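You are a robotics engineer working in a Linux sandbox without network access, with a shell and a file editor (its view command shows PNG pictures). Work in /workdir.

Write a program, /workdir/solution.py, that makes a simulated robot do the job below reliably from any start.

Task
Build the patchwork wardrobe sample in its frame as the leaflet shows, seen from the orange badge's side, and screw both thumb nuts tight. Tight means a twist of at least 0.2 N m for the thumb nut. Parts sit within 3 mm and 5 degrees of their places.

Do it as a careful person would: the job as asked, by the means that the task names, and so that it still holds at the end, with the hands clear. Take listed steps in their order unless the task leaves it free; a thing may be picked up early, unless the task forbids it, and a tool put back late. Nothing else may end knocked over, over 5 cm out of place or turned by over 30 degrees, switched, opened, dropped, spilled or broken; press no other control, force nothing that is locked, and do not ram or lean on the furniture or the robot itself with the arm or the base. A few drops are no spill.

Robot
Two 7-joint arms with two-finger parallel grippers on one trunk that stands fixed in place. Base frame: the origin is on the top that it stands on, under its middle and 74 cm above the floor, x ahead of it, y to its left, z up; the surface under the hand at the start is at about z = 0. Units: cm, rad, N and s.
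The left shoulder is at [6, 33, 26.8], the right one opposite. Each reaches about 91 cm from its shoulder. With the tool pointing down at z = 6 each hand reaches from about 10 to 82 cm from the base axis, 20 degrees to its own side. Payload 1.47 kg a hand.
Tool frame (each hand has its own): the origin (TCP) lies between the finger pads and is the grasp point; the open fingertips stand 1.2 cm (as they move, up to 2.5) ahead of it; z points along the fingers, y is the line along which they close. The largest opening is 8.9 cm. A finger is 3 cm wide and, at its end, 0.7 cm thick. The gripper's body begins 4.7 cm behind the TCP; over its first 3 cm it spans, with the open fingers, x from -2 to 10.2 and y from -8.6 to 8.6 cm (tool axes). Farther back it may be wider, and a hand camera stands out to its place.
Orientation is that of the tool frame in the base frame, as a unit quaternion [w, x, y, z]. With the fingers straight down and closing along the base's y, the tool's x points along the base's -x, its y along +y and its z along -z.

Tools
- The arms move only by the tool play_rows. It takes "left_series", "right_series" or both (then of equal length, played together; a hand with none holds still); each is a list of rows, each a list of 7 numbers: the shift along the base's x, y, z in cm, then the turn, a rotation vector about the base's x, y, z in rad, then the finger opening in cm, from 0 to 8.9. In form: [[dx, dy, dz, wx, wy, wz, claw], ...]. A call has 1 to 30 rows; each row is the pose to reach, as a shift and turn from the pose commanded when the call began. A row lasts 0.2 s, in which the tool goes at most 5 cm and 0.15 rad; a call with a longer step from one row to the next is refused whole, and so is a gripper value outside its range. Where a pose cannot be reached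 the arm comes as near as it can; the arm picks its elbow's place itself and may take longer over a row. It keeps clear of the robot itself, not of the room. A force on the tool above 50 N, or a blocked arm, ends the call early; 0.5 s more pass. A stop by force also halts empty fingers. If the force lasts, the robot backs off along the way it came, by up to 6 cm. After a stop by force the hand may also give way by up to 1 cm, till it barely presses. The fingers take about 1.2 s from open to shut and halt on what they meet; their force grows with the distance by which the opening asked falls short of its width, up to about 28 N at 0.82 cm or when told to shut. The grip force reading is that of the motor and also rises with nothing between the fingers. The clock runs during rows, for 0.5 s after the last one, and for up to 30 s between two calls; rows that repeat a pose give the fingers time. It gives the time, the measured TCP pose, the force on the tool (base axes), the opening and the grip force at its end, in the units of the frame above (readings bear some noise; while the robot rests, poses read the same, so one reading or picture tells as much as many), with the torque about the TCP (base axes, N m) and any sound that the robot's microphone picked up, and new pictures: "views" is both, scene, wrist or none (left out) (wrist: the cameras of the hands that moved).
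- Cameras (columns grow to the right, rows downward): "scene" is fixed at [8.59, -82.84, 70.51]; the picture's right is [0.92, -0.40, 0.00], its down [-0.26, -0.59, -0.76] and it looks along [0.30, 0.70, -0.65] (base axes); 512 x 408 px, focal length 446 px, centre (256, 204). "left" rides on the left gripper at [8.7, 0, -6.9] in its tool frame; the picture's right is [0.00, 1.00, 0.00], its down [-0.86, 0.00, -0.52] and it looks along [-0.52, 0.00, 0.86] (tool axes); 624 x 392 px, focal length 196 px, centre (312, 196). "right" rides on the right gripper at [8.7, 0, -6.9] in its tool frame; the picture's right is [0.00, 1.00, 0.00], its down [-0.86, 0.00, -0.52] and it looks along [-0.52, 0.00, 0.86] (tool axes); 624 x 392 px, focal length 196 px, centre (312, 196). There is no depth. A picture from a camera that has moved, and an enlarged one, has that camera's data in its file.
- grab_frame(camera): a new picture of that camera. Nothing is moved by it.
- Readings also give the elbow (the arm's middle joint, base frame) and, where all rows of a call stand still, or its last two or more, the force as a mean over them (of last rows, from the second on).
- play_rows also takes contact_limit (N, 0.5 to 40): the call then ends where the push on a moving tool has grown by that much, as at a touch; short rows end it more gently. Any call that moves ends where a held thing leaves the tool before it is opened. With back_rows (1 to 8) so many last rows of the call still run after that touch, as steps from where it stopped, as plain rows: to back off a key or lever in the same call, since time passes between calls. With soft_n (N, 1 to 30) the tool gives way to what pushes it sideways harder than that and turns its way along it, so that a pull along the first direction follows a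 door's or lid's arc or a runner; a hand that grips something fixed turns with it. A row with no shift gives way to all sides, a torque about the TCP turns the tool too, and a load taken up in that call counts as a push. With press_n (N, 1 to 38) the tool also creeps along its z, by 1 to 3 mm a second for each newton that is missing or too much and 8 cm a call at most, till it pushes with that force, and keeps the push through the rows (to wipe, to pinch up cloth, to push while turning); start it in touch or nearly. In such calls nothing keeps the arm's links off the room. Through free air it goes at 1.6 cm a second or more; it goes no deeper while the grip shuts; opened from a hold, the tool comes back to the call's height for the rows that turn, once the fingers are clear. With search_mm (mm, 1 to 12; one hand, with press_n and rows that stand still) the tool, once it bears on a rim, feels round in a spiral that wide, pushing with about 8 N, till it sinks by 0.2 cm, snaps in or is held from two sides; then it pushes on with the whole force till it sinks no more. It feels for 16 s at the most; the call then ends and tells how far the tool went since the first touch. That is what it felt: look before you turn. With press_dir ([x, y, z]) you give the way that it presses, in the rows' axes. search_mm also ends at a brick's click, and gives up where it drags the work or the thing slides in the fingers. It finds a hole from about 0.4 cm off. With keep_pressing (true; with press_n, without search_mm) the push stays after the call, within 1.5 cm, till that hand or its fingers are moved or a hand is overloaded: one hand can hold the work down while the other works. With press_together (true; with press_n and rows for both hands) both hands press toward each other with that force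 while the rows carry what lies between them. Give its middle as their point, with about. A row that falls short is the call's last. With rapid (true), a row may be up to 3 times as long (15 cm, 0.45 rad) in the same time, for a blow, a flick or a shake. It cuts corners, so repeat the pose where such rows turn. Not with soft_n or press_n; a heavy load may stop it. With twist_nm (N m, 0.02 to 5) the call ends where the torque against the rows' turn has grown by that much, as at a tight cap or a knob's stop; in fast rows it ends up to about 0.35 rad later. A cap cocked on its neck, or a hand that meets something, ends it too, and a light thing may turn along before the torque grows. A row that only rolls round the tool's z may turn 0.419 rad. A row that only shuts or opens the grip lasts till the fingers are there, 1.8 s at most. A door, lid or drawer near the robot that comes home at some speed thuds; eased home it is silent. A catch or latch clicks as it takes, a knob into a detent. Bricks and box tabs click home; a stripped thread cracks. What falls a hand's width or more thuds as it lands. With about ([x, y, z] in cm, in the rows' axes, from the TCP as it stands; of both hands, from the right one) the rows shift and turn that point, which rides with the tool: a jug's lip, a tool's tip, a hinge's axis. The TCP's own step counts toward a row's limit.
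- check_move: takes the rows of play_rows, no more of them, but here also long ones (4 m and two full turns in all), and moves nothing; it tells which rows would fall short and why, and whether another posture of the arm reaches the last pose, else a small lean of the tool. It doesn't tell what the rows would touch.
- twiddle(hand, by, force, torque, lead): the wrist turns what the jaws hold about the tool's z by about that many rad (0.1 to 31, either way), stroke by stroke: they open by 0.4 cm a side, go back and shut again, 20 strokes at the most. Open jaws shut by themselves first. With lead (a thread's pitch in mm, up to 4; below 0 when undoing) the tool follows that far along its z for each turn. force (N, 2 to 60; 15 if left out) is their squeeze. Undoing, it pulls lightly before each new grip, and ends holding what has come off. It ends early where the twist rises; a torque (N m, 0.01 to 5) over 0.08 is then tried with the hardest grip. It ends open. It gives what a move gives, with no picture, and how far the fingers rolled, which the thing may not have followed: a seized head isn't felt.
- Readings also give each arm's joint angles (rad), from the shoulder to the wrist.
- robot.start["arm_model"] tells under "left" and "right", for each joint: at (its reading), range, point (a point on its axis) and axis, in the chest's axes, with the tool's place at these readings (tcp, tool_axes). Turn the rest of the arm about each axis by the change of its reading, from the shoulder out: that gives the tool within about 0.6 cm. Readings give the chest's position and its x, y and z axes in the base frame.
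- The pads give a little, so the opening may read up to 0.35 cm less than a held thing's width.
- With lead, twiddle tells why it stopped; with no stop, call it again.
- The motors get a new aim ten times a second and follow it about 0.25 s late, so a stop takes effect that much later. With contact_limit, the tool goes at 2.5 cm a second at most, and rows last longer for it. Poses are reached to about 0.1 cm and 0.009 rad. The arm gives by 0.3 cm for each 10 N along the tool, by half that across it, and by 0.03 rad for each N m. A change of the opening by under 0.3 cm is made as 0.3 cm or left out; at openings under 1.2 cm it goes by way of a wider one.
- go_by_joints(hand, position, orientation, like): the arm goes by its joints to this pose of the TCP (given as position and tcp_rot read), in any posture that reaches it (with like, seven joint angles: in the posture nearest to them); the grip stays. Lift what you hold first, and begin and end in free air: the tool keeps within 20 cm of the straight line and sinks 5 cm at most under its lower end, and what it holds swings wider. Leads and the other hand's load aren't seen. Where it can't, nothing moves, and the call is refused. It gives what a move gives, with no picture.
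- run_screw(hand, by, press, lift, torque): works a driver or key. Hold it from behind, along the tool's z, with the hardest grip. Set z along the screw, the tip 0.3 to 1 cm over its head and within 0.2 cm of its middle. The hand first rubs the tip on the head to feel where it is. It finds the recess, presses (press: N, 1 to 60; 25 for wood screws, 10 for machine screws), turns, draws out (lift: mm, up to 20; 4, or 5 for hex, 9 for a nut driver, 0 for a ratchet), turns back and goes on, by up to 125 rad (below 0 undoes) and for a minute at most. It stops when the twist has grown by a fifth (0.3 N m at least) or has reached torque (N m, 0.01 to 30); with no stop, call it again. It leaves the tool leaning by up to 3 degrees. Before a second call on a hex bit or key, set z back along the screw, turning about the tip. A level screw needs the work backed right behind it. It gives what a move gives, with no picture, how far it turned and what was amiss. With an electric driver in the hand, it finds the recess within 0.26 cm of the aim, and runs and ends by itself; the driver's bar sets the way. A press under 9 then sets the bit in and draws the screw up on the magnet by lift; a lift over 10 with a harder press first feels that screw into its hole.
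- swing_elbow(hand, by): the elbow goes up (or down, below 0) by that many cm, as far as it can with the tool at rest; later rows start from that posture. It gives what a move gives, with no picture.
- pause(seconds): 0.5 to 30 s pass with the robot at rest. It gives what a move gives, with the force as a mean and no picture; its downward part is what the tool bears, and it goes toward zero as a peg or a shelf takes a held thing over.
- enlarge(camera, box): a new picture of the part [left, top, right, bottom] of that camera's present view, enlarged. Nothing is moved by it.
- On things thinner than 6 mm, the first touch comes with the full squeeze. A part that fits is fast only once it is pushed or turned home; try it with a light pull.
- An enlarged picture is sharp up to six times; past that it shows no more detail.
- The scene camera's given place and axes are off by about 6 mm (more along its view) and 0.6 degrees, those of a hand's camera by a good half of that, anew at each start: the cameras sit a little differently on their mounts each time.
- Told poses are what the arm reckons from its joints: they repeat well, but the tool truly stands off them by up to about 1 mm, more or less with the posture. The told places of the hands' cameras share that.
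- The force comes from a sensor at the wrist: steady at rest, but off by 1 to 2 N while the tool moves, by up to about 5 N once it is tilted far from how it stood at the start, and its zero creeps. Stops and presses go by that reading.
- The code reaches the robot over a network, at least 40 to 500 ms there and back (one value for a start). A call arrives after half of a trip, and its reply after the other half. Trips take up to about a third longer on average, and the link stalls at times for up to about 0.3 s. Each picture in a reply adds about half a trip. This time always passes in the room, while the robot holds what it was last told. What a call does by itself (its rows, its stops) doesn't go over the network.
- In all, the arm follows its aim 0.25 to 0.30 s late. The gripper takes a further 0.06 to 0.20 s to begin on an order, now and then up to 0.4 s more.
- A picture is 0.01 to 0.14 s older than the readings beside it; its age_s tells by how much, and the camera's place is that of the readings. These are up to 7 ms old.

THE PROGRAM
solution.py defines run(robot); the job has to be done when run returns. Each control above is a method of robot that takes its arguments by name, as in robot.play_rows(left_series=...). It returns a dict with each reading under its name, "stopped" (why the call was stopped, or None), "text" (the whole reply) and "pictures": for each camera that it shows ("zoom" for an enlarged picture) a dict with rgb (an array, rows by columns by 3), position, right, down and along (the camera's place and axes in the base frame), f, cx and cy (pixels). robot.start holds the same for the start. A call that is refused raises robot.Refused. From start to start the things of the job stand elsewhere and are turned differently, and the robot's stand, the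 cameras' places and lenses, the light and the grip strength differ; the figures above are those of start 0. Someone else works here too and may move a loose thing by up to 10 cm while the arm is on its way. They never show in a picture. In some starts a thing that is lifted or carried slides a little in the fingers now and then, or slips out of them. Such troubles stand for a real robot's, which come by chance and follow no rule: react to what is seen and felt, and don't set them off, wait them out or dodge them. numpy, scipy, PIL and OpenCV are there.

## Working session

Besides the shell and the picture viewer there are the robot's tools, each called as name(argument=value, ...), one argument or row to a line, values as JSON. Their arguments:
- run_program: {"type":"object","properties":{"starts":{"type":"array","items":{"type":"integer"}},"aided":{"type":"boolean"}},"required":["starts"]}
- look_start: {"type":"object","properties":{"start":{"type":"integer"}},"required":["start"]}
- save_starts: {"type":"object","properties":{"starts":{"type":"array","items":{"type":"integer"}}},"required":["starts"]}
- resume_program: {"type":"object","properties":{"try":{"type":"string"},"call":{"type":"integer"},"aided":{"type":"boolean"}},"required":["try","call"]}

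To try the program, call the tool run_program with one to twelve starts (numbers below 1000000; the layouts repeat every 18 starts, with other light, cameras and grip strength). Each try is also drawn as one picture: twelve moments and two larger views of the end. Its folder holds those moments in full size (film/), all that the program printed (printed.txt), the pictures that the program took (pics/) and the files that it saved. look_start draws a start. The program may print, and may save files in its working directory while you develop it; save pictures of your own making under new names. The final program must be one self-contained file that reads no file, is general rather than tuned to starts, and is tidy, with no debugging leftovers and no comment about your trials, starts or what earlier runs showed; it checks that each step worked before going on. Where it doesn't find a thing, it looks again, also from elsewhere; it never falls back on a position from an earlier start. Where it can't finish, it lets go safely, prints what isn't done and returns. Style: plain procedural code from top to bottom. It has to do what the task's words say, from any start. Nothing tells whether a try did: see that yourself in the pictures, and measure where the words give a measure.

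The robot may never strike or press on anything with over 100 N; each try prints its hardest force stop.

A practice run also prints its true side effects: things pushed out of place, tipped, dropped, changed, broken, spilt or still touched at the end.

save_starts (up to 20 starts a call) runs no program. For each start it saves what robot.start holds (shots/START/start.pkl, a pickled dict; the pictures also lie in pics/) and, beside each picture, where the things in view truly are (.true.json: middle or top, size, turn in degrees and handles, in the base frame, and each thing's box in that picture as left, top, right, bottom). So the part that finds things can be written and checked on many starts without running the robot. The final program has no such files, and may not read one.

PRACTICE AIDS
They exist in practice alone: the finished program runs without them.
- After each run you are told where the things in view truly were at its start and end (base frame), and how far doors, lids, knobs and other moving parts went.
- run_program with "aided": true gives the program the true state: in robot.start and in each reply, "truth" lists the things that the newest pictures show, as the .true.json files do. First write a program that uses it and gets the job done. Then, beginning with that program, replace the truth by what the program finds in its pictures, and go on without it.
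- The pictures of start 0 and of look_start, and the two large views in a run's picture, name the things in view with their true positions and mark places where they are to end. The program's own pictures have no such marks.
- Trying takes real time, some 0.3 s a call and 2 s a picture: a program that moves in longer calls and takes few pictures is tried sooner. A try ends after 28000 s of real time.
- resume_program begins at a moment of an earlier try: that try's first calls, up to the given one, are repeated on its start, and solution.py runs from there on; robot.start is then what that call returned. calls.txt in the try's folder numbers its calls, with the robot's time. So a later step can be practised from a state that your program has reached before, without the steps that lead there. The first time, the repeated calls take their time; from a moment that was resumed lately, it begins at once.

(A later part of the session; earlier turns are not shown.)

```bash
cd /workdir; cat src/k_lost.py src/m_right.py
```

```text
# ---------------------------------------------------------------- finding a part that fell or was moved

VOXEL = 0.4


def covered_by(picture, things):
    """Which pixels the boxes of these parts, each given as (kind, pose), cover."""
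    mask = np.zeros(picture["rgb"].shape[:2], np.float32)
    for kind, pose in things:
        corners = corners_of(kind, pose, 0.25)
        if view_of(picture, corners)[1].any():
            cv2.fillConvexPoly(mask, cv2.convexHull(np.int32(project(picture, corners))), 1)
    return mask


def likeness(colours, name):
    """From 1 down to 0.1: how well colours, taken against the table's, suit any face of a part of this colour."""
    usual, spread = COLOURS[name]
    off = colours @ np.float32([[1, 0, 0], [-1, 1, 1], [0, -1, 0]]) - usual
    off[..., 2] = np.maximum(np.abs(off[..., 2] + 0.15) - 0.45, 0)
    return np.clip(1.6 - 0.4 * np.linalg.norm(off / spread, axis=-1), 0.1, 1)


def new_in(picture, old, colour, blanked):
    """How surely each pixel shows something of this colour that the old picture, with some parts blanked, does not."""
    corners = np.float32([[100, 100], [500, 100], [500, 300], [100, 300]])
    before = project(old, np.array([on_plane(picture, pixel, 1.0) for pixel in corners]))
    warp = cv2.getPerspectiveTransform(np.float32(before - 0.5), corners - 0.5)
    then = cv2.warpPerspective(old["rgb"], warp, old["rgb"].shape[1::-1], borderMode=cv2.BORDER_REPLICATE)
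    then, now = (cv2.GaussianBlur(np.log(rgb.astype(np.float32) + 10), (0, 0), 0.8) - state["table"][picture["hand"]]
                 for rgb in (then, picture["rgb"]))
    then[covered_by(picture, blanked) > 0] = 0
    mix = np.float32([[1, -1, 0], [0, 1, -1], [0, 0.35, 0]]).T
    change = np.min([np.linalg.norm((now - np.roll(then, (x, y), (0, 1))) @ mix, axis=2)
                     for x in (-1, 0, 1) for y in (-1, 0, 1)], axis=0)
    return np.float32(np.clip(17 * change - 0.6, 0, 1) * ~looks_bare(now) * likeness(now, colour))


def newly_filled(pictures, part, corner, counts):
    """For a block of space, the share of the views in which each cell lies in line with something new."""
    cells = np.float32(corner + VOXEL * np.indices(counts).reshape(3, counts[0], -1).transpose(1, 2, 0))
    total, weights = np.zeros(cells.shape[:2]), np.full(cells.shape[:2], 0.2)
    alike, explained = [], list(state["seated"])
    explained += [(other["kind"], other["pose"]) for other in state["parts"] if other["colour"] == part["colour"]]
    for kind, colour, pose in state["first parts"]:
        if all(np.linalg.norm(pose[0] - other["pose"][0]) > 1 for other in state["parts"]):
            (alike if (kind, colour) == (part["kind"], part["colour"]) else explained).append((kind, pose))
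    for picture, old in zip(pictures, state["first pictures"]):
        pixels, weight = view_of(picture, cells)
        if weight.max() > 0.1:
            weight *= 1 - sample(covered_by(picture, explained), pixels)[..., 0]
            total += weight * sample(new_in(picture, old, part["colour"], alike), pixels)[..., 0]
            weights += weight
    return (total / weights).reshape(counts)


def likely_poses(kind, filled, corner):
    """The poses in which a part's box best covers the newly filled space, each with a score."""
    def rate(middles, turns):
        cells = (middles[:, None] + points @ turns.as_matrix().transpose(0, 2, 1) - corner) / VOXEL
        lowest = middles[:, 2] - np.abs(turns.as_matrix()[:, 2]) @ size / 2
        floating = np.abs(lowest) + np.maximum(lowest - 2, 0)
        return ndimage.map_coordinates(filled, cells.transpose(2, 0, 1), order=1) @ weights - 0.04 * floating.clip(0, 6)

    size, chance = np.array(SIZE[kind]), np.random.default_rng(0)
    inside = np.stack(np.meshgrid(*(np.linspace(0.2 - s / 2, s / 2 - 0.2, min(int(s / 1.5) + 2, 9)) for s in size)), -1)
    inside = inside.reshape(-1, 3)
    outside = np.concatenate([inside[inside[:, i] * s == inside[:, i].max()] + s * 1.2 * np.eye(3)[i]
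                              for i in range(3) for s in (-1, 1)])
    points = np.concatenate([inside, outside])
    weights = np.r_[np.full(len(inside), 1 / len(inside)), np.full(len(outside), -0.5 / len(outside))]
    odds = ndimage.gaussian_filter(filled, 1.0).ravel() ** 5 + 1e-12
    middles = corner + VOXEL * np.transpose(np.unravel_index(chance.choice(len(odds), 20000, p=odds / odds.sum()), filled.shape))
    turns = (Rotation.from_rotvec(chance.normal(size=(20000, 3)) * [0.2, 0.2, 0])
             * Rotation.from_rotvec(chance.uniform(-np.pi, np.pi, (20000, 1)) * UP) * FACES[chance.integers(24, size=20000)])
    scores = rate(middles, turns)
    for step in np.geomspace(0.8, 0.05, 80):
        best = np.argsort(-scores)[:int(300 + 3000 * step ** 2)]
        middles, turns, scores = middles[best], turns[best], scores[best]
        moved = middles + step * chance.normal(size=middles.shape) * 0.6
        turned = turns * Rotation.from_rotvec(step * chance.normal(size=middles.shape) / (np.roll(size, 1) + np.roll(size, 2)) * 2)
        tried = rate(moved, turned)
        better = tried > scores
        middles[better], scores = moved[better], np.maximum(tried, scores)
        turns = Rotation.from_quat(np.where(better[:, None], turned.as_quat(), turns.as_quat()))
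    found = []
    for i in np.argsort(-scores):
        pose = compose((middles[i], turns[i].as_matrix()), (size[2] / 2 * UP, np.eye(3)))
        if all(unlike(kind, pose, other) > 0.6 for _, other in found):
            found.append((scores[i], pose))
    return found


def unlike(kind, pose, other):
    """How far a part's corners in one pose lie from the nearest of those in another."""
    return np.linalg.norm(corners_of(kind, pose)[:, None] - corners_of(kind, other), axis=2).min(1).max()


def fit_pose(pictures, kind, pose, shift, tilt):
    """Fits a part's whole pose, known to about this shift and tilt, to pictures; also gives how well it fits."""
    def moved(figures):
        return middle + figures[:3] + turn(figures[3:]) @ (pose[0] - middle), turn(figures[3:]) @ pose[1]

    middle = corners_of(kind, pose).mean(0)
    views = [dict(view, shape=part_seen_from(kind, (view["position"] - pose[0]) @ pose[1])) for view in pictures]
    figures, share = fit_outline(views, lambda figures, view: posed(view["shape"], moved(figures)), np.zeros(6),
                                 np.r_[shift * np.ones(3), tilt * np.ones(3)], [(np.max(shift), 0.3), (0.2, 0.2), *FINE])
    return moved(figures), share


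def turned_ways(kind, pose):
    """The poses that fill about the same space as this one, but show otherwise."""
    size, found = np.array(SIZE[kind]), {}
    for face in FACES.as_matrix().round():
        if np.abs(np.abs(face @ size) - size).max() < 1.0:
            ends = face[:, 2] * (kind in ("stile", "nut"))
            found[(*np.abs(face @ size), *ends)] = with_axes(kind, pose, pose[1] @ face)
    return list(found.values())


def levelled(kind, pose):
    """The nearest pose, with the same middle, in which one of the part's faces is level."""
    upward = max((*pose[1].T, *-pose[1].T), key=lambda axis: axis[2])
    return with_axes(kind, pose, turn(shortest_turn(upward, UP)) @ pose[1])


def lying_flat(kind, pose):
    """The nearest pose in which a part rests with a face on the table; an upright stile does so in its stand."""
    pose = levelled(kind, pose)
    floor = STAND_FLOOR * (kind == "stile" and pose[1][2, 2] > 0.5)
    return shifted(pose, (floor - corners_of(kind, pose)[:, 2].min()) * UP)


def best_fit(pictures, kind, guesses):
    """The pose near any of the guesses that suits the pictures best, and how well; lying flat is the likelier."""
    ways = [way for pose in guesses for way in turned_ways(kind, pose)]
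    flat = [fit_pose(pictures, kind, lying_flat(kind, way), [0.7, 0.7, 0.03], [0.003, 0.003, 0.15]) for way in ways]
    free = [fit_pose(pictures, kind, way, 0.5, 0.15) for way in ways]
    free += [fit_pose(pictures, kind, levelled(kind, way), 0.6, 0.05) for way in ways]
    free += [fit_pose(pictures, kind, shifted(pose, rise * UP), 0.4, 0.08) for rise in (-0.4, 0, 0.4)
             for pose, _ in sorted(free, key=lambda fit: -fit[1])[:3]]
    return max(flat + [(pose, share - 0.08) for pose, share in free], key=lambda fit: fit[1])


def close_pictures(corners):
    """Enlarged pictures of a place from several sides."""
    middle, pictures = corners.mean(0), []
    for hand in sorted(HANDS, key=lambda hand: abs(polar(hand, middle)[0] - 42)):
        if len(pictures) < 3:
            park(OTHER[hand])
            relax(hand)
            for roll in (-2.1, -0.7, 0.7, 2.1):
                pose = viewpoint(hand, middle, polar(hand, middle)[1] + roll, 41.0)
                if in_reach(hand, *pose) and can_follow(hand, route(hand, state["aim"][hand], pose, 33.0)):
                    travel(hand, pose)
                    pictures += zoom_pictures(hand, corners)
    return pictures


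def noted(part, pose):
    """The part's record for a pose in which it was found."""
    kind, height = part["kind"], SIZE[part["kind"]][2]
    if kind not in ("stile", "nut") and pose[1][2, 2] < 0:
        pose = compose(pose, (-height * UP, turn([np.pi, 0, 0])))
    rest, floor = ("stand", STAND_FLOOR) if kind == "stile" else ("table", 0.0)
    if pose[1][2, 2] < np.cos(0.08) or abs(pose[0][2] - height - floor) > 0.2:
        return dict(part, pose=pose, rest="fallen")
    return dict(part, pose=(pose[0], turn(shortest_turn(pose[1][:, 2], UP)) @ pose[1]), rest=rest)


def could_be(part, pose, pictures):
    """Whether this is a place for the part: clear of the frame and of its like, and of its colour in the pictures."""
    kind = part["kind"]
    inner = posed(0.6 * cube(0 * UP, SIZE[kind]) - SIZE[kind][2] / 2 * UP, pose)
    inner = np.linspace(inner, inner[::-1], 5).reshape(-1, 3)
    colours = [seen_from_above(view, inner[None])[0][0] - state["table"][view["hand"]] for view in pictures]
    others = state["seated"] + [(other["kind"], other["pose"]) for other in state["parts"]]
    print("  like", np.round([likeness(c, part["colour"]).mean() for c in colours], 2), round(clearance(inner, [frame_box(4.5, 20.0, 1.6), frame_box(1.2, 19.0, SILL)]), 1))  # DEV
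    return (any(likeness(colour, part["colour"]).mean() > 0.55 for colour in colours)
            and clearance(inner, [frame_box(4.5, 20.0, 1.6), frame_box(1.2, 19.0, SILL)]) > -0.2
            and all(unlike(kind, pose, other) > 0.8 for name, other in others if name == kind))


def places_to_look(part, near, pictures):
    """Round by round, groups of poses to try for a lost part: where it stood, near where it was lost, farther off."""
    kind, tried = part["kind"], []
    stood = [pose for pose in state["empty stands"] if kind == "stile"] or [part["pose"]] * ("pose" in part)
    for half in (26.0, 50.0):
        corner = np.r_[near[:2] - half, 0]
        filled = newly_filled(pictures, part, corner, (int(2 * half / VOXEL),) * 2 + (int(24 / VOXEL),))
        guesses, groups = [pose for score, pose in likely_poses(kind, filled, corner) if score > 0.25], []
        for pose in guesses:
            if len(groups) < 3 and all(unlike(kind, pose, other) > 3 for other in tried):
                tried.append(pose)
                groups.append([other for other in guesses if unlike(kind, other, pose) < 3][:8])
        yield groups[:1] + [[pose] for pose in stood] + groups[1:]
        stood = []


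def search(part, near):
    """Looks over the table for a lost part, and closely at the likely places; tells whether it was found."""
    kind, pictures = part["kind"], look_round(state["first shift"])
    map_table(pictures)
    best, best_share = None, 0.45
    for groups in places_to_look(part, near, pictures):
        for guesses in groups:
            if best_share < 0.6:
                views = close_pictures(corners_of(kind, guesses[0], 1.5))
                pose, share = best_fit(views, kind, guesses)
                print("! SEARCH", kind, corners_of(kind, pose).mean(0).round(1), pose[1][2].round(2), round(share, 2))  # DEV
                if share > best_share and could_be(part, pose, views):
                    best, best_share = pose, share
        if best:
            state["parts"].append(noted(part, best))
            state["empty stands"] = [stand for stand in state["empty stands"] if np.linalg.norm(stand[0] - best[0]) > 2]
            return True
    return False


# ---------------------------------------------------------------- setting a fallen part upright again

LEANS = (0, 0.3, -0.3, 0.55, -0.55, -0.8, -1.0)    # about the tool's y; the camera limits them one way


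def faces_up(part):
    """The turns of a part's axes that put z through a face that looks up."""
    return [face for face in FACES.as_matrix().round() if (part["pose"][1] @ face)[2, 2] > 0.5]


def grips_on_fallen(part, leans):
    """Grips over whichever faces of a part look up, at several places along them."""
    kind, grips = part["kind"], []
    for face in faces_up(part):
        length, width, _ = np.abs(SIZE[kind] @ face)
        offsets = (0, 2.3, -2.3, 3.8, -3.8) if length > 10 else (0,)
        grips += [grip_on(kind, offset, lean, 0, face, shallow)
                  for offset in offsets for lean in leans for shallow in (0, 0.3) if width < 7.5]
    return grips


def grips_on_knob(part):
    """Grips across a fallen nut's knob, whose middle comes just inside the pads, so that the hand can lean far."""
    grips = []
    for face, lean, aside in product(faces_up(part), (0, 0.25, -0.25, 0.5, -0.5), (0, 0.45, -0.45, 0.9, -0.9)):
        axes = face @ turn([0, lean, 0]) @ pointing_down(0)
        pose = -0.575 * UP - axes @ [aside, 0, FINGERTIP - 0.4], axes
        if face[2, 1] == 0:
            grips.append(dict(grip_on("nut"), coming=pose, holding=pose, by_top=False, depth=2.0, cost=0.3 * abs(aside)))
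    return grips


def meetings(way, step):
    """How the other hand can take a part over by its top: its grip, and the part's pose in the air; the best first."""
    giver, taker, kind = way["hand"], OTHER[way["hand"]], step[0]
    giving, found = posed(hand_shape(way["opening"]), way["holding"]), []
    faces = [np.diag(signs) for signs in ([1, 1, 1], [-1, -1, 1], [1, -1, -1], [-1, 1, -1])]
    for face, offset in product(faces[:2], [0]) if kind == "stile" else product(faces, [1.2, -1.2, 2.3, -2.3]):
        grip = grip_on(kind, offset, face=face)
        one, other = way["holding"][1][:, 2], grip["holding"][1][:, 2]
        room = min(cdist(giving, posed(hand_shape(grip["opening"]), backed(grip["holding"], back))).min()
                   for back in (0, 3, 6))
        if abs(one @ other) > 0.6 or room < 1.2:
            continue
        across, down = ((one + s * other) / np.linalg.norm(one + s * other) for s in (-1, 1))
        for yaw, place in product((0, 0.4, -0.4), ([28, 0, 36], [36, 0, 38])):
            side = heading(yaw - SIDE[giver] * np.pi / 2)
            axes = np.column_stack([side, -UP, np.cross(side, -UP)]) @ [across, down, np.cross(across, down)]
            pose = place - axes @ (way["holding"][0] + grip["holding"][0]) / 2, axes
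            tools = (giver, compose(pose, way["holding"])), (taker, compose(pose, grip["holding"]))
            if all(in_reach(hand, *tool) for hand, tool in tools):
                cost = sum(strain(hand, tool) + 0.1 * wrist_roll(hand, *tool) ** 2 for hand, tool in tools)
                taken = dict(grip_on(kind, offset), hand=taker, part=way["part"], step=step)
                found.append((cost + 2 / min(room, 3) + grip["cost"], grip, taken, pose))
    return [option[1:] for option in sorted(found, key=lambda option: option[0])]


def stile_seats(way):
    """The free sockets that a hand can bring a stile to, each with its step."""
    return [(step, seat) for step in next_steps() for seat in seats(way["hand"], step)
            if all(in_reach(way["hand"], *pose) for pose in before_seat(way, seat))]


def plan_hand_over(step, part):
    """A plan to take a lying part as it lies and to pass it to the other hand, or None."""
    grips = [grip for grip in grips_on_fallen(part, LEANS[:3]) if step[0] != "nut" and not grip["by_top"]]
    for way in ways_to_take(part, grips)[:30]:
        options = meetings(way, step)
        if options and (step[0] != "stile" or stile_seats(options[0][1])) and can_take(way):
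            return dict(way, step=step, then=hand_over)
    return None


def hand_over(plan):
    """Holds the part up for the other hand, which takes it by its top and brings it on."""
    giver, taker, kind = plan["hand"], OTHER[plan["hand"]], plan["step"][0]
    relax(taker)
    for grip, taken, pose in meetings(plan, plan["step"]):
        take = compose(pose, grip["holding"])
        if can_carry(tool_for(pose)):
            carry(tool_for(pose))
            if can_follow(taker, route(taker, state["aim"][taker], backed(take, HOVER), 33.0) + [take]):
                break
    else:
        raise Trouble("the hands cannot meet")
    state["claw"][taker] = grip["opening"] + 0.6
    travel(taker, backed(take, HOVER))
    check_grip()
    pictures, tip = zoom_pictures(taker, corners_of(kind, pose, 1.5)), backed(measured(giver), 0.5 - FINGERTIP)
    sags = [compose(compose(tip, (0 * UP, turn([0, sag, 0]))), compose(inverse(tip), pose))
            for sag in (0, 0.1, -0.1, 0.2, -0.2)]
    fits = [fit_pose(pictures, kind, guess, 0.5, 0.04) for guess in sags]
    seen, share = max(fits, key=lambda fit: fit[1])
    print("! OVER", kind, ((seen[0] - pose[0]) @ pose[1]).round(2), turn_vector(pose[1].T @ seen[1]).round(2), np.round([f[1] for f in fits], 2))  # DEV
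    check(share > 0.4, f"the {kind} is not seen clearly in the other hand")
    take = compose(seen, grip["holding"])
    move(taker, *backed(take, 1.5 + GRIP_DEPTH[kind]))
    stopped = move(taker, *take, step=0.4, rest=1, contact_limit=6.0) or set_claw(taker, 0.0)
    print("  over", stopped, state["reply"][taker + "_wrist_force"], state["reply"][giver + "_wrist_force"], finger_gap(taker))  # DEV
    if stopped or abs(finger_gap(taker) - grip["width"]) > 0.4:
        set_claw(taker, grip["opening"] + 0.6)
        move(taker, *backed(take, HOVER))
        raise Trouble(f"the {taker} hand did not get hold of the {kind}")
    let_go(HOVER)
    state["held"] = dict(taken, pose=inverse(taken["holding"]))
    park(giver)
    if kind == "stile":
        for step, seat in stile_seats(taken):
            if can_carry(*before_seat(taken, seat)):
                return set_in(dict(taken, step=step, seat=seat))
        raise Trouble("the stile cannot be brought to a socket")
    return put_down(taken)


def laid_axes(way, lean=0.0):
    """The held part's axes when the tool leans by that much."""
    return turn([0, lean, 0]) @ pointing_down(0) @ way["holding"][1].T


def tipping_cost(way, lean):
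    """A price for letting a nut go with the tool at this lean: low if it is near upright and near the table."""
    axes = laid_axes(way, lean)
    fingers = posed(hand_shape(way["opening"]), way["holding"]) @ axes[2]
    return 0.3 * max((part_shape("nut") @ axes[2]).min() + 0.3 - fingers.min(), 0) - axes[2, 2]


def lay_down(plan):
    """Lays the held part on a handy spot; a nut is tipped as far toward upright as the hand can lean."""
    if plan["part"]["kind"] == "nut":
        leans = sorted(LEANS, key=lambda lean: tipping_cost(plan, lean))
    else:
        leans = [max(LEANS, key=lambda lean: np.abs(laid_axes(plan, lean)[2]).max())]
    poses = (pose for lean in leans for pose in islice(free_poses(plan["part"], laid_axes(plan, lean)), 150))
    pose = lower_onto_table(poses)
    state["lost"] = plan["part"], pose[0]


def plan_lay_down(step, part):
    """A plan to take a fallen part in any way and to lay it on a handy spot, or None."""
    if step[0] == "nut":
        ways = ways_to_take(part, grips_on_knob(part))
        ways.sort(key=lambda way: way["cost"] + 8 * min(tipping_cost(way, lean) for lean in LEANS))
    else:
        ways = ways_to_take(part, grips_on_fallen(part, LEANS[:5]))
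    return next((dict(way, step=step, then=lay_down) for way in ways if can_take(way)), None)


def pulls_on(part):
    """Shifts along the table, each with a price: low if it takes the part past its neighbours to an open, handy place."""
    boxes, points, pulls = obstacles(part), posed(part_shape(part["kind"]), part["pose"]), []
    wedged = min(clearance(points, boxes), 0)
    for length, angle in product((4.0, 8.0), np.arange(16) * np.pi / 8):
        pull = length * heading(angle)
        way = clearance(np.concatenate([points + share * pull for share in np.linspace(0.1, 1, 10)]), boxes)
        middle = points.mean(0) + pull
        awkward = min(abs(polar(hand, middle)[0] - 42) for hand in HANDS) + 2 * max(18 - middle[0], 0)
        room = min(clearance(points + pull, boxes), 3) + 0.5 * open_table(points + pull).clip(0, 3).mean()
        pulls.append((6 * max(wedged - way - 0.1, 0) + 0.1 * awkward - room, pull))
    return sorted(pulls, key=lambda pull: pull[0])[:4]


def presses_on(part):
    """Poses in which the shut fingers bear on a part's upper face, each with a price."""
    size, (position, axes) = np.array(SIZE[part["kind"]]), part["pose"]
    face = max(FACES.as_matrix(), key=lambda face: (axes @ face)[2, 2])
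    yaw = box_round(part["kind"], part["pose"])[1]
    leans = [0 * UP] + [0.4 * heading(angle) for angle in np.arange(4) * np.pi / 2]
    for shift, bearing, lean in product(((0, 0), (0.3, 0), (-0.3, 0), (0, 0.3), (0, -0.3)),
                                        yaw + np.arange(8) * np.pi / 4, leans):
        spot = position + axes @ ((face @ [*shift, 0.5] - UP / 2) * size)
        tool = pointing_down(bearing) @ turn(lean)
        lowest = tool @ (np.sign(-tool[2].round(3)) * [1.5, 0.7, 0])
        if spot[2] < 12:
            yield 2 * np.linalg.norm(lean) + any(shift), backed((spot - lowest, tool), FINGERTIP)


def drag_out(parts):
    """Presses on one of these parts, which the fingers cannot get round, and draws it toward open table."""
    options = []
    for part in parts:
        boxes, pulls = obstacles(part), pulls_on(part)
        for hand, (cost, pose) in product(HANDS, presses_on(part)):
            cost += cost_to_reach(hand, pose, 0.0, boxes) / 2 + cost_of_failures(hand, pose)
            options += [(cost + price + cost_to_reach(hand, shifted(pose, pull), 0.0, boxes) / 2, part, hand, pose, pull)
                        for price, pull in pulls if cost < np.inf]
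    for cost, part, hand, pose, pull in sorted(options, key=lambda option: option[0])[:150]:
        park(OTHER[hand])
        there = route(hand, state["aim"][hand], backed(pose, HOVER), 33.0)
        if cost < np.inf and can_follow(hand, there + [pose, shifted(pose, pull)]):
            break
    else:
        raise Trouble(f"the {parts[0]['kind']} lies out of the fingers' reach")
    print("! DRAG", part["kind"], hand, pose[0].round(1), pull.round(1), round(cost, 1))  # DEV
    state["claw"][hand], state["lost"] = 0.0, (part, pose[0] + pull)
    state["failed"].append((hand, pose))
    travel(hand, backed(pose, HOVER))
    check(not move(hand, *backed(pose, 2.0), contact_limit=6.0), f"the hand met something on its way to the {part['kind']}")
    descend(hand, pose, 3.0, 0.6)
    move(hand, state["aim"][hand][0] + pull, step=0.3, press_n=7.0, press_dir=[0.0, 0.0, -1.0])
    move(hand, *backed(measured(hand), HOVER))
```

```bash
cd /workdir; cat src/w_run.py src/x_dev.py src/y_drill.py; cat build.sh drill.sh ed.py
```

```text
# ---------------------------------------------------------------- the job

def get_ready():
    """Notes the start, and brings both hands up with their wrists away from their stops."""
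    start = robot.start
    state.update({"reply": start, "held": None, "lost": None, "surveys": 0, "surveyed": False, "done": [], "seated": [],
                  "failed": [], "trying": None, "tries": 0, "far edge": 99.0,
                  "parts": [], "empty stands": [], "frame": {}, "aim": {}, "claw": {}, "mount": {}, "lens": {}})
    for hand in HANDS:
        state["aim"][hand], state["claw"][hand], state["mount"][hand] = measured(hand), WIDE_OPEN, np.zeros(6)
        state["lens"][hand] = {key: start["pictures"][hand][key] for key in ("f", "cx", "cy")}
    for hand in HANDS:
        position, axes = state["aim"][hand]
        move(hand, np.r_[position[:2], 38.0], turn(-0.4 * SIDE[hand] * start[hand + "_joint angles"][6] * UP) @ axes)


def steps_left():
    left = [step for steps in LEAFLET for step in steps]
    for step in state["done"]:
        left.remove(step)
    return left


def missing_parts():
    """Kind and colour of the parts that are still to go in and whose places are not known."""
    known = Counter((part["kind"], part["colour"]) for part in state["parts"])
    return list((Counter(step[:2] for step in steps_left()) - known).elements())


def next_steps():
    """What is left to do of the leaflet's first unfinished step."""
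    done = len(state["done"])
    for steps in LEAFLET:
        if done < len(steps):
            return [step for step in steps if step not in state["done"][len(state["done"]) - done:]]
        done -= len(steps)
    return []


def survey():
    """Looks over the table, each time from other places, for the frame and the missing parts."""
    shift = 0.12 * (state["surveys"] % 3)
    state["surveys"] += 1
    pictures = look_round(shift)
    badge = find_badge(pictures)
    check(badge or len(state["frame"]) == 2, "the badge was not found")
    if badge and (len(state["frame"]) < 2 or np.linalg.norm(in_frame("right", [-3, 0, 0])[0][:2] - badge[:2]) > 2):
        for hand in HANDS[::-1]:
            calibrate(hand, badge, pictures)
    map_table(pictures)
    find_parts(pictures, missing_parts())
    missing = missing_parts()
    print("SURVEY missing", missing, [(p["kind"], round(float(p["score"]), 2)) for p in state["parts"][-3:]])  # DEV
    if "first pictures" not in state:
        state["first pictures"], state["first shift"] = pictures, shift
        state["first parts"] = [(part["kind"], part["colour"], part["pose"]) for part in state["parts"]]
    elif missing:
        state["lost"] = dict(kind=missing[0][0], colour=missing[0][1]), state["frame"]["right"][0]
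    state["surveyed"] = True


def find_lost():
    part, near = state["lost"]
    forget(part)
    if not search(part, near):
        print(f"The {part['kind']} was not found again.")
    state["lost"] = None


def make_plan(steps):
    """The simplest plan that brings a part of these steps nearer to its seat, or None."""
    plan = plan_direct(steps)
    for planner, step in product((plan_detour, plan_hand_over, plan_lay_down), steps):
        for part in parts_for(step):
            if plan is None and (planner is plan_detour or part["rest"] == "fallen"):
                plan = planner(step, part)
    return plan


def do_one(steps):
    """Brings one part of these steps into the frame, or at least into a handier place."""
    for hand in HANDS:
        relax(hand)
    plan = make_plan(steps)
    if plan is None:
        parts = [part for step in steps for part in parts_for(step) if part["rest"] != "stand"]
        check(parts, "no part for the next step is at hand")
        drag_out(parts)
        return
    print("!" * (plan["part"]["rest"] == "fallen") + "PLAN", plan["step"], plan["hand"], plan["part"]["pose"][0].round(1), round(plan["cost"], 1), plan["then"].__name__, state["reply"]["time"])  # DEV
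    state["trying"] = plan["hand"], pick_pose(plan)
    if aim_at(plan):
        pick_up(plan)
        plan["then"](plan)


def draw_back():
    """After a mishap: takes the hands straight up, with what they hold clear of the grooves, then in from the other arm."""
    held = state["held"]
    hang = SIZE[held["part"]["kind"]][2] if held and held["part"]["kind"] in BARS else 0
    for hand in HANDS:
        position = state["aim"][hand][0]
        if held and held["hand"] == hand and state["lost"]:
            state["lost"] = held["part"], position
        move(hand, np.r_[position[:2], max(min(28.5 + hang, highest(polar(hand, position)[0])), position[2])])
        position = state["aim"][hand][0]
        if polar(OTHER[hand], position)[0] < 30 or np.hypot(*position[:2]) < 20:
            move(hand, position + [8, 8 * SIDE[hand], 0])


def set_aside():
    """Frees the hand after a mishap: a stile goes into an empty stand, anything else onto the table."""
    def find_stand():
        carry(tool_for(shifted(stand, 8 * UP)))
        measure_held([state["aim"][held["hand"]]])
        return stand

    held = state["held"]
    park(OTHER[held["hand"]])
    if not holds_part():
        let_go(0)
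    elif not held["by_top"]:
        lay_down(held)
    elif held["part"]["kind"] != "stile":
        put_down(held)
    else:
        stands = [(number, compose(pose, (0 * UP, turn(turned * UP))))
                  for number, pose in enumerate(state["empty stands"]) for turned in (0, np.pi)]
        stands = [(number, pose) for number, pose in stands
                  if in_reach(held["hand"], *tool_for(pose)) and can_carry(tool_for(shifted(pose, 8 * UP)), tool_for(pose))]
        check(stands, "no empty stand is in reach")
        number, stand = stands[-1]
        feel_in(find_stand, 3.5, 0.15)
        let_go(HOVER)
        state["parts"].append(dict(held["part"], pose=state["empty stands"].pop(number), rest="stand"))
        state["lost"] = None


def run(the_robot):
    global robot
    robot = the_robot
    get_ready()
    while next_steps() and state["tries"] < 25:
        state["trying"], state["tries"] = None, state["tries"] + 1
        try:
            if state["held"]:
                set_aside()
            elif state["lost"]:
                find_lost()
            elif not state["surveyed"]:
                survey()
            else:
                do_one(next_steps())
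        except (Trouble, robot.Refused) as trouble:
            print("Mishap:", trouble)
            if not state["lost"] and not state["held"]:
                state["surveyed"] = False
            state["failed"] += [state["trying"]] * bool(state["trying"])
            draw_back()
    for hand in HANDS:
        park(hand)
    print("left", len(steps_left()), steps_left()[:2])


# ---- DEV harness
import pickle, copy, traceback
np.set_printoptions(suppress=True, linewidth=200)
LOG, SHOTS, TEXT, BRIEF, HOOK = [], [], [], [], []


class Counting:
    def __init__(self, r):
        self.r, self.n, self.start, self.Refused = r, 0, r.start, r.Refused

    def __getattr__(self, name):
        def call(**k):
            self.n += 1
            reply = getattr(self.r, name)(**k)
            why = reply.get("stopped") or ""
            if "limit at" in why or "blocked" in why:
                h = k.get("hand") or ("left" if "left_series" in k else "right")
                print("!HIT", [f.name for f in traceback.extract_stack()[-6:-1]][::-1], h, reply[h + "_position"], why[20:80], reply[h + "_elbow"])
            for key, p in (reply.get("pictures") or {}).items():
                p["file"] = f"{self.n:03d}_{key}"
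            return reply
        return call


def _slim(x):
    if isinstance(x, dict):
        return {k: _slim(v) for k, v in x.items() if k not in ("rgb", "pictures", "choices", "then")}
    if isinstance(x, (list, tuple)):
        return type(x)(_slim(v) for v in x)
    return x


def _state(full=False):
    return _slim({k: v for k, v in state.items() if full or k not in ("free spots", "bare", "room", "first pictures")})


_print, _run, _zoom, _get_ready = print, run, zoom_pictures, get_ready


def print(*a, end="\n"):
    line = " ".join(str(x) for x in a)
    TEXT.append(f"[{robot.n}] " + line + end)
    if line != "Mishap: injected" and line.startswith(("Mishap", "left", "Trace", "Not done", "Done", "The ", "!")) or line.startswith("SURVEY missing [("):
        BRIEF.append(f"[{robot.n}] " + line[:1100 if line.startswith("Trace") else 170 if line.startswith("!HIT") else 100])


def zoom_pictures(*a, **k):
    pictures = _zoom(*a, **k)
    SHOTS.append((_slim(pictures), {"reply": _slim(state["reply"])}))
    return pictures


def _logged(f, tag=None, full=False):
    def g(*a):
        entry = dict(tag=tag or f.__name__, args=_slim(a), call=robot.n, state=_state(full))
        if f.__name__ in ("find_parts", "newly_filled", "best_fit"):
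            entry["pictures"] = entry["args"][0]
        n = len(SHOTS)
        try:
            return f(*a)
        finally:
            if not full:
                entry["shots"] = SHOTS[n:]
            LOG.append(entry)
    g.__name__ = f.__name__
    return g


measure_part, measure_held, measure_frame, is_seated, hand_over, best_fit = map(_logged, (measure_part, measure_held, measure_frame, is_seated, hand_over, best_fit))
find_parts, newly_filled = _logged(find_parts, None, True), _logged(newly_filled, None, True)
do_one, find_lost, set_aside = (_logged(f, "step", True) for f in (do_one, find_lost, set_aside))


def get_ready():
    if robot.start["time"] < 1:
        return _get_ready()
    saved = pickle.load(open("/workdir/resume.pkl", "rb"))
    state.update({"tries": 0}, **saved["state"])
    robot.n = saved["call"]
    for hook in HOOK:
        hook()


def run(r):
    try:
        _run(Counting(r))
    except SystemExit:
        pass
    except Exception:
        print("Trace", traceback.format_exc()[-1000:])
    open("dev.txt", "w").write("".join(TEXT))
    _print("\n".join(BRIEF if len(BRIEF) < 32 else BRIEF[:24] + ["..."] + BRIEF[-6:]))
    LOG.sort(key=lambda e: e["call"])
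    pickle.dump(LOG, open("log.pkl", "wb"))
# ---- DEV drill: injected drops
RNG, _as_rows, _play, _set_in, _pick_up, FIRED, ARMED, COUNT = None, as_rows, play, set_in, pick_up, [], [], Counter()
MODE = "MODE_X"
LEAFLET, TIMES = {"stile": (LEAFLET[:1], 2), "rail": ([LEAFLET[6]], 4), "nut": ([LEAFLET[7][:1], LEAFLET[7][1:]], 4),
                  "bars": (LEAFLET[:4], 1), "big": ([LEAFLET[0], LEAFLET[6], LEAFLET[7]], 1)}[MODE][0] + [], \
                 {"stile": 2, "rail": 4, "nut": 4, "bars": 1, "big": 1}[MODE]
ALL = [s for steps in [[("stile", "metal", 1), ("stile", "metal", -1)],
           [("tall", "dark", 1), ("medium", "red", 0), ("medium", "white", -1)], STRIPS,
           [("medium", "brown", 1), ("tall", "white", 0), ("low", "brown", -1)], STRIPS,
           [("low", "white", 1), ("low", "dark", 0), ("tall", "red", -1)],
           [("rail", "metal", 0)], [("nut", "black", 1), ("nut", "black", -1)]] for s in steps]


def steps_left():
    left = list(ALL)
    for step in state["done"]:
        left.remove(step)
    return left


def _due(plan):
    return COUNT[len(state["done"])] < TIMES and not (MODE == "bars" and plan["step"][0] == "stile")


def as_rows(hand, poses):
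    rows = _as_rows(hand, poses)
    if ARMED and "play" in [f.name for f in traceback.extract_stack()] and state["held"] and len(rows) > 4:
        ARMED.clear(); COUNT[len(state["done"])] += 1; state["tries"] = 0; state["failed"] = []; state["trying"] = None
        k = int(RNG.integers(1, len(rows) - 2)); rows = rows[:k + 3]
        for row in rows[k:]: row[6] = state["held"]["width"] + 1.5
        FIRED.append(f"!INJECT {state['held']['part']['kind']} {poses[k][0].round()}")
    return rows


def play(hand, poses, **options):
    for first in range(0, len(poses), 30):
        stopped = _play(hand, poses[first:first + 30], **options)
        if FIRED: print(FIRED.pop()); raise Trouble("injected")
        if stopped: return stopped


def pick_up(plan):
    global RNG
    RNG = RNG or np.random.default_rng(int(robot.start["pictures"]["scene"]["rgb"].sum()))
    ARMED[:] = [1] * (plan["then"].__name__ == "set_in" and _due(plan) and RNG.random() < 0.3)
    _pick_up(plan)


def set_in(plan):
    if _due(plan):
        ARMED[:] = [1]
        carry(before_seat(plan, plan["seat"])[0])
    elif MODE in ("rail", "nut"):
        print("left: drill done"); raise SystemExit
    _set_in(plan)
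#!/bin/bash
# build.sh [extra file]  : concatenates the sources
cd /workdir; cat src/[a-w]_*.py $1 > solution.py; python3 -m pyflakes solution.py 2>/dev/null; python3 -c "import ast;ast.parse(open('solution.py').read())"
#!/bin/bash
cd /workdir; sed "s/MODE_X/$1/" src/y_drill.py | cat src/x_dev.py - > /tmp/dev.py; ./build.sh /tmp/dev.py
def sub(p, old, new, n=1):
    p='/workdir/src/'+p; s=open(p).read(); assert s.count(old)>=1, (p, old[:60]); open(p,'w').write(s.replace(old,new) if n==0 else s.replace(old,new,n))
def between(p, a, b, new):
    p='/workdir/src/'+p; s=open(p).read(); i=s.index(a); j=s.index(b,i) if b else len(s); open(p,'w').write(s[:i]+new+s[j:])
```

```bash
cd /workdir; cat src/c_camera.py src/f_survey.py
```

```text
# ---------------------------------------------------------------- cameras

def keep_picture(hand, picture):
    picture = dict(picture, hand=hand)
    picture["told"] = np.column_stack([picture["right"], picture["down"], picture["along"]])
    return picture


def zoom_pictures(hand, points, most=6.0):
    """A list with an enlarged picture that just holds the points; empty if they are out of view."""
    position, axes = measured(hand)
    view = dict(hand=hand, position=position + axes @ CAMERA, told=axes @ CAMERA_AXES, **state["lens"][hand])
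    pixels = project(view, np.reshape(points, (-1, 3)))
    low, high = np.clip(pixels.min(0), 0, [624, 392]), np.clip(pixels.max(0), 0, [624, 392])
    if (high - low).min() <= 0:
        return []
    width = int(np.clip(max(*((high - low) * [1, 624 / 392]), 624 / most), 0, 624))
    size = np.array([width, int(width * 392 / 624)])
    corner = np.clip((low + high - size) / 2, 0, [624, 392] - size).astype(int)
    box = [int(v) for v in (*corner, *(corner + size))]
    return [keep_picture(hand, robot.enlarge(camera=hand, box=box)["pictures"]["zoom"])]


def camera_pose(picture, mount=None):
    mount = state["mount"][picture["hand"]] if mount is None else mount
    return picture["position"] + picture["told"] @ mount[:3], picture["told"] @ turn(mount[3:])


def project(picture, points, mount=None):
    centre, axes = camera_pose(picture, mount)
    d = (points - centre) @ axes
    return d[..., :2] / np.maximum(d[..., 2:], 0.01) * picture["f"] + [picture["cx"], picture["cy"]]


def on_plane(picture, pixel, height):
    """Where the ray through a pixel meets a level plane."""
    centre, axes = camera_pose(picture)
    ray = axes @ [pixel[0] - picture["cx"], pixel[1] - picture["cy"], picture["f"]]
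    return centre + ray * (height - centre[2]) / ray[2]


def cube(centre, size):
    """The eight corners of an upright box."""
    signs = np.array([[x, y, z] for x in (-1, 1) for y in (-1, 1) for z in (-1, 1)])
    return np.asarray(centre) + signs * np.asarray(size) / 2


# ---------------------------------------------------------------- finding things

CELL = 0.25
# Top faces against the table's colour, as logarithms: red - green, green - blue, green; and how far these vary.
COLOURS = {"white": ([0.12, 0.11, 0.53], [0.08, 0.08, 0.2]), "dark": ([0.12, 0.12, -0.12], [0.08, 0.08, 0.2]),
           "red": ([0.39, 0.16, 0.17], [0.08, 0.08, 0.25]), "brown": ([0.36, 0.42, -0.05], [0.08, 0.1, 0.25]),
           "brass": ([0.28, 0.62, 0.3], [0.15, 0.2, 0.35]), "metal": ([0.1, 0.1, 0.5], [0.1, 0.1, 0.3]),
           "black": ([0.14, 0.2, -0.6], [0.12, 0.2, 0.4]), "stand": ([0.13, 0.12, -1.3], [0.08, 0.08, 0.4])}


def look_round(shift):
    """Enlarged pictures of the whole table, from nine places over each hand's half."""
    pictures = []
    for hand in HANDS:
        park(OTHER[hand])
        relax(hand)
        for radius, azimuth in ((30, 1.6), (30, 0.8), (30, 0), (30, -0.7), (28, -1.3),
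                                (52, -0.55), (51, -0.1), (52, 0.35), (52, 0.9)):
            azimuth = SIDE[hand] * (azimuth + shift)
            travel(hand, (around(hand, radius, azimuth, 38.0), pointing_down(azimuth)))
            for box in ([0, 0, 352, 221], [272, 0, 624, 221]):
                pictures.append(keep_picture(hand, robot.enlarge(camera=hand, box=box)["pictures"]["zoom"]))
    return pictures


def find_badge(pictures):
    """The middle of the orange badge, or None."""
    found = []
    for picture in pictures:
        red, green, blue = np.moveaxis(picture["rgb"].astype(float), 2, 0)
        orange = ((red > 1.5 * green) & (red > 1.8 * blue) & (red > 110)).astype(np.uint8)
        orange = cv2.morphologyEx(orange, cv2.MORPH_CLOSE, np.ones((7, 7), np.uint8))
        for contour in cv2.findContours(orange, cv2.RETR_EXTERNAL, cv2.CHAIN_APPROX_NONE)[0]:
            if len(contour) > 40:
                points = np.float32([on_plane(picture, pixel + 0.5, 1.7)[:2] for pixel in contour[::2, 0]])
                middle, sides, _ = cv2.minAreaRect(points)
                found.append((abs(max(sides) - 14) + 3 * abs(min(sides) - 2), *middle, direction_of(points)))
    return min(found)[1:] if found and min(found)[0] < 3.0 else None


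def direction_of(points):
    """The direction square to a row of points that leads away from the robot."""
    x, y = np.linalg.svd(points - points.mean(0), full_matrices=False)[2][1]
    return np.arctan(y / x)


def viewpoint(hand, target, bearing, height):
    """A pose in reach from which the camera, about that high and towards the bearing, looks at the target."""
    axes = pointing_down(bearing)
    sight = axes @ [-np.sin(0.36), 0, np.cos(0.36)]
    position = target + sight * (height - target[2]) / sight[2] - axes @ CAMERA
    radius, azimuth = polar(hand, position)
    position = around(hand, np.clip(radius, 27, farthest(position[2]) - 6), azimuth, position[2])
    for _ in range(3):
        ray = target - position - axes @ CAMERA
        axes = turn(shortest_turn(sight, ray / np.linalg.norm(ray))) @ pointing_down(bearing)
    return position, axes


def calibrate(hand, badge, pictures):
    """Finds how the hand's camera sits on its mount, and the frame's place as this arm reckons it."""
    def outline(figures, picture):
        return placed(picture.get("shape", base), [*figures[6:8], 0], figures[8])

    def mount(figures, picture):
        return figures[:6]

    base, yaw = frame_base(), badge[2]
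    middle = np.r_[badge[:2], 0] + 3 * heading(yaw)
    park(OTHER[hand])
    relax(hand)
    bases, posts = [], []
    for roll in (-2.1, -0.7, 0.7, 2.1):
        travel(hand, viewpoint(hand, middle + 2 * UP, polar(hand, middle)[1] + roll, 41.0))
        bases += zoom_pictures(hand, placed(cube([-1, 0, 3], [9, 18, 3]), middle, yaw), 4.0)
        for side in (-1, 1):
            box = placed(cube([0, 1.5 * BAY_PITCH * side, POST_TOP], [3, 3, 1]), middle, yaw)
            posts += [dict(picture, shape=post_top(side)) for picture in zoom_pictures(hand, box)]
    spread = np.array([0.4, 0.4, 0.8, 0.008, 0.008, 0.008, 2, 2, 0.1])
    figures, _ = fit_outline(bases, outline, np.r_[np.zeros(6), middle[:2], yaw], spread,
                             [(2.0, 0.4), (1.0, 0.25), (0.4, 0.15)], True, mount)
    figures, _ = fit_outline(bases + posts + [p for p in pictures if p["hand"] == hand], outline, figures, spread,
                             [(1.0, 0.2), (0.5, 0.12), (0.1, 0.1), (0, 0.1)], True, mount)
    share = fit_outline(bases, outline, figures, spread / 100, [(0, 0.15)], True, mount)[1]
    print("CAL", hand, figures.round(3), round(share, 2))  # DEV
    if share > 0.6:
        state["mount"][hand], state["frame"][hand] = figures[:6], (np.r_[figures[6:8], 0], figures[8])
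    check(hand in state["frame"], "the frame was not seen clearly")


def view_of(picture, points):
    """Where points fall in a picture, and how well it shows each."""
    pixels = project(picture, points)
    ray = points - picture["position"]
    distance = np.linalg.norm(ray, axis=-1)
    above_fingers = ray @ picture["told"][:, 1] < 0.13 * ray @ picture["told"][:, 2]
    weight = np.clip(-ray[..., 2] / distance, 0, 1) ** 2 * np.minimum(50 / distance, 1.3) ** 2
    return pixels, (weight * (in_view(picture, pixels) & above_fingers)).astype(np.float32)


def seen_from_above(picture, points):
    """The picture's colours (as logarithms) at a grid of points, and how well it shows each."""
    pixels, weight = view_of(picture, points)
    return np.log(sample(picture["rgb"].astype(np.float32), pixels) + 10), weight


def edge_field(pictures, grid):
    """How well the pictures agree on edges in the grid's plane, as doubled directions in complex numbers."""
    total, weights = np.zeros(grid.shape[:2], np.complex64), np.full(grid.shape[:2], 0.6)
    for picture in pictures:
        rows, columns = np.nonzero(seen_from_above(picture, grid[::8, ::8])[1] > 0.05)
        if len(rows):
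            part = np.s_[8 * rows.min():8 * rows.max() + 8, 8 * columns.min():8 * columns.max() + 8]
            colours, weight = seen_from_above(picture, grid[part])
            doubled = ((cv2.Scharr(colours, -1, 0, 1) + 1j * cv2.Scharr(colours, -1, 1, 0)) ** 2).sum(2)
            total[part] += weight * doubled / (cv2.dilate(np.abs(doubled), np.ones((3, 3))) + 3.0)
            weights[part] += weight
    return total / weights


def face_pattern(length, width):
    """Strokes with weights: where a top face has edges, and where it has none."""
    x, y = length / 2, width / 2
    if length == width < 3:
        pieces = [(ring(0, 0, 0, x - 0.03), 1.0), (ring(0, 0, 0, x + 0.8), -0.3)]
    elif length == width:
        pieces = [(oblong(-x, x, -y, y, 0, CELL), 1.0)]
    else:
        pieces = [(strokes([[-x, 0, 0], [x, 0, 0]], CELL), -0.35)]
        for s in (-1, 1):
            pieces += [(strokes([[-x, s * y, 0], [x, s * y, 0]], CELL), 0.35),
                       (strokes([[s * x, -0.7 * y, 0], [s * x, 0.7 * y, 0]], 0.2), 0.15)]
            pieces += [(strokes([[t * (x + 0.5), s * y, 0], [t * (x + 2), s * y, 0]], CELL), -0.08) for t in (-1, 1)]
    return np.concatenate([p for p, _ in pieces]), np.concatenate([np.full(len(p), w / len(p)) for p, w in pieces])


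def best_matches(field, grid, length, width, bonus):
    """The likeliest places (score, position, angle) of a top face in the edge field."""
    shape, weights = face_pattern(length, width)
    spectrum = fft.fft2(field.astype(np.complex64))
    best, best_angle = np.full(field.shape, -9.0), np.zeros(field.shape)
    for angle in np.arange(0, np.pi if length > width else np.pi / 2, 0.5 / length):
        ends = placed(shape, 0, angle)[..., :2]
        corner, rest = np.divmod(ends.mean(1) / CELL, 1)
        along = ends[:, 1] - ends[:, 0]
        wanted = -weights * np.exp(2j * np.arctan2(along[:, 1], along[:, 0]))
        kernel = np.zeros(field.shape, np.complex64)
        for step in ([0, 0], [0, 1], [1, 0], [1, 1]):
            np.add.at(kernel, tuple((corner + step).astype(int).T), wanted * np.abs(1 - rest - step).prod(1))
        score = fft.ifft2(spectrum * np.conj(fft.fft2(kernel))).real
        best_angle[score > best] = angle
        best = np.maximum(best, score)
    best += bonus
    peaks = zip(*np.nonzero(best == ndimage.maximum_filter(best, 9)))
    return [(best[at], grid[at].astype(float), best_angle[at]) for at in sorted(peaks, key=lambda at: -best[at])[:25]]


def face_colour(pictures, points, table):
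    values = []
    for picture in pictures:
        colours, weight = seen_from_above(picture, points[None])
        values += list(colours[weight > 0.15] - table[picture["hand"]])
    red, green, blue = np.percentile(values, 25, axis=0) if values else (9, 0, 9)
    return np.array([red - green, green - blue, green])


def looks_bare(colours):
    """Whether colours, taken against the table's, are those of the table."""
    return (colours @ [-1, 0, 1] > -0.17) & (np.abs(colours[..., 1] + 0.05) < 0.45)


def bare_table(pictures, grid):
    """The share of the views that show bare table at each point of the grid, and the table's colour in each camera."""
    views = [(picture["hand"], *seen_from_above(picture, grid)) for picture in pictures]
    table = {}
    for hand in HANDS:
        colours = np.concatenate([c[w > 0.1] for h, c, w in views if h == hand])
        blueness = colours[:, 2] - colours[:, 0]
        table[hand] = np.median(colours[blueness > np.percentile(blueness, 30)], axis=0)
    bare = sum(w * looks_bare(c - table[h]) for h, c, w in views)
    return bare / (0.02 + sum(w for _, _, w in views)), table


def dark_squares(pictures, grid, table):
    """How much each point of the grid looks like the middle of a stile's dark stand."""
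    views = [(table[picture["hand"]], *seen_from_above(picture, grid)) for picture in pictures]
    dark = sum(w * (c[..., 1] < usual[1] - 0.8) for usual, c, w in views) / (0.02 + sum(w for _, _, w in views))
    return ndimage.uniform_filter(dark, int(5 / CELL) + 1) - ndimage.uniform_filter(dark, int(11 / CELL) + 1)


def find_easel(bare, grid):
    """Boxes that step up the leaflet's easel, whose front edge is sought on the table behind the frame."""
    corners = cv2.convexHull(cv2.findNonZero(np.uint8(ndimage.binary_opening(bare > 0.6, np.ones((9, 9))))))
    covered = (1 - bare) * cv2.fillConvexPoly(np.zeros_like(bare), corners, 1)
    found = []
    for yaw in np.arange(-0.5, 0.5, 0.04):
        x, y, _ = np.moveaxis((grid[:101, :101] - grid[50, 50]) @ turn(yaw * UP), 2, 0)
        inside = (abs(x - 4) < 4) & (abs(y) < 21)
        rim = (abs(x - 2.5) < 5.5) & (abs(y) < 24) & ~inside
        score = cv2.filter2D(covered, -1, inside / inside.sum() - rim / rim.sum(), borderType=cv2.BORDER_CONSTANT)
        score *= grid[..., 0] > state["frame"]["right"][0][0] + 5
        found.append((score.max(), yaw, *grid.reshape(-1, 3)[score.argmax()]))
    _, yaw, *front = max(found)
    return [(front + 9.5 * heading(yaw) + EASEL_TOP * (rise + 1 / 6) * UP, yaw, 9.5 * (1 - rise), 21.0)
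            for rise in np.arange(6) / 6]


def apart(one, other):
    """Whether two faces lie far enough from each other to be those of two things."""
    lines = [placed(np.linspace([-0.5, 0, 0], [0.5, 0, 0], 20) * (thing["face"][0] - thing["face"][1]),
                    thing["position"], thing["angle"])[:, :2] for thing in (one, other)]
    return np.linalg.norm(lines[0][:, None] - lines[1], axis=2).min() > 0.4 * (1 + one["face"][1] + other["face"][1])


def resting_ways(kind):
    """How a part may be met: (length and width of the face that shows, its height, how it rests)."""
    length, width, height = SIZE[kind]
    if kind == "stile":
        return [((6.0, 6.0), STAND_FLOOR, "stand")]
    return [((length, width), height, "table")] + [((length, width), height + RACK_FLOOR, "rack")] * (kind in PANELS)


def could_be_there(position):
    """Whether a further part may be at this place: not in the frame, the easel, the robot or what is known already."""
    taken = [frame_box(4.5, 20.0)] + state["easel"][:1] + [(p, 0.0, 4.0, 4.0) for p, _ in state["empty stands"]]
    taken += [box_round(part["kind"], part["pose"]) for part in state["parts"]]
    return (clearance(position[None] * [1, 1, 0], taken) > 0 and np.hypot(*position[:2]) > 5.0
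            and all(polar(hand, position)[0] > 6.5 for hand in HANDS))


def table_grid(cell):
    """Points that cover the table round the frame, row by row."""
    across = np.arange(-64, 64, cell) + state["frame"]["right"][0][1]
    return np.float32(np.meshgrid(np.arange(-10, 80, cell), across, [0], indexing="ij"))[..., 0].transpose(1, 2, 0)


def on_map(field, points):
    """The values of a map of the table at these points."""
    corner = [-10, state["frame"]["right"][0][1] - 64]
    return ndimage.map_coordinates(field, ((points[:, :2] - corner) / (2 * CELL)).T, output=float, order=1)


def open_table(points):
    """How far the bare table reaches round each point."""
    return on_map(state["room"], points)


def map_table(pictures):
    """Notes the table's colour and far edge, the easel, and where the table is bare; forgets parts that have gone."""
    grid = table_grid(2 * CELL)
    state["bare"], state["table"] = bare_table(pictures, grid)
    state["easel"] = find_easel(state["bare"], grid)
    state["room"] = ndimage.distance_transform_edt(np.pad(state["bare"][1:-1, 1:-1] > 0.4, 1)) * 2 * CELL
    state["far edge"] = grid[ndimage.binary_opening(state["bare"] > 0.5, np.ones((9, 9)))][:, 0].max()
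    state["free spots"] = grid[::6, ::6][state["room"][::6, ::6] > 5.0]
    for part in state["parts"]:
        corners = corners_of(part["kind"], part["pose"], -0.25)
        lowest = corners[corners[:, 2] < 0.6]
        if len(lowest) > 3 and on_map(state["bare"], np.linspace(lowest, lowest[::-1], 5).reshape(-1, 3)).mean() > 0.7:
            print("!GONE", part["kind"], part["pose"][0].round())  # DEV
            forget(part)


def find_parts(pictures, wanted):
    """Finds those of the wanted parts, each given as (kind, colour), that stand as they were laid out."""
    grid, bare, table = table_grid(CELL), state["bare"], state["table"]
    wide = np.float32(ndimage.binary_opening(bare < 0.25, np.ones((9, 9))))
    choices = []
    for kind in {kind for kind, _ in wanted}:
        for (length, width), height, rest in resting_ways(kind):
            level = grid + np.float32(height * UP)
            inside = np.linspace([-0.4 * length, 0, 0], [0.4 * length, 0, 0], 9)
            if length == width:
                inside = ring(0, 0, 0, 0.3 * length)[:, 0]
            outside = oblong(-length / 2 - 1, length / 2 + 1, -width / 2 - 1.6, width / 2 + 1.6, 0, 1.0)[:, 0]
            bonus = 0.6 * dark_squares(pictures, level, table) - 0.05 if rest == "stand" else 0
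            for score, position, angle in best_matches(edge_field(pictures, level), level, length, width, bonus):
                if not could_be_there(position):
                    continue
                points = placed(inside, position, angle)
                if rest == "rack":
                    doubt = 0.6 - on_map(wide, points).mean()
                else:
                    around_it = on_map(bare, placed(outside, position, angle)).mean()
                    doubt = max(0.55 - around_it, on_map(bare, points).mean() - 0.5)
                colour = face_colour(pictures, points, table)
                for name in {name for k, name in wanted if k == kind}:
                    usual, spread = COLOURS["stand" if rest == "stand" else name]
                    odd = np.linalg.norm((colour - usual) / spread) - 1
                    choices.append(dict(kind=kind, colour=name, position=position, angle=angle, rest=rest,
                                        face=(length, width), score=score - max(doubt, 0) - 0.1 * max(odd, 0)))
                    choices[-1]["dev"] = (round(doubt, 2), colour.round(2), round(odd, 1))  # DEV
    parts, missing = [], list(wanted)
    for part in sorted(choices, key=lambda part: -part["score"]):
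        name = part["kind"], part["colour"]
        if part["score"] > 0.2 and name in missing and all(apart(part, other) for other in parts):
            missing.remove(name)
            parts.append(part)
    state["choices"] = choices  # DEV
    for part in parts:
        part["pose"] = part["position"] + SIZE["stile"][2] * (part["rest"] == "stand") * UP, turn(part["angle"] * UP)
    state["parts"] += parts
```

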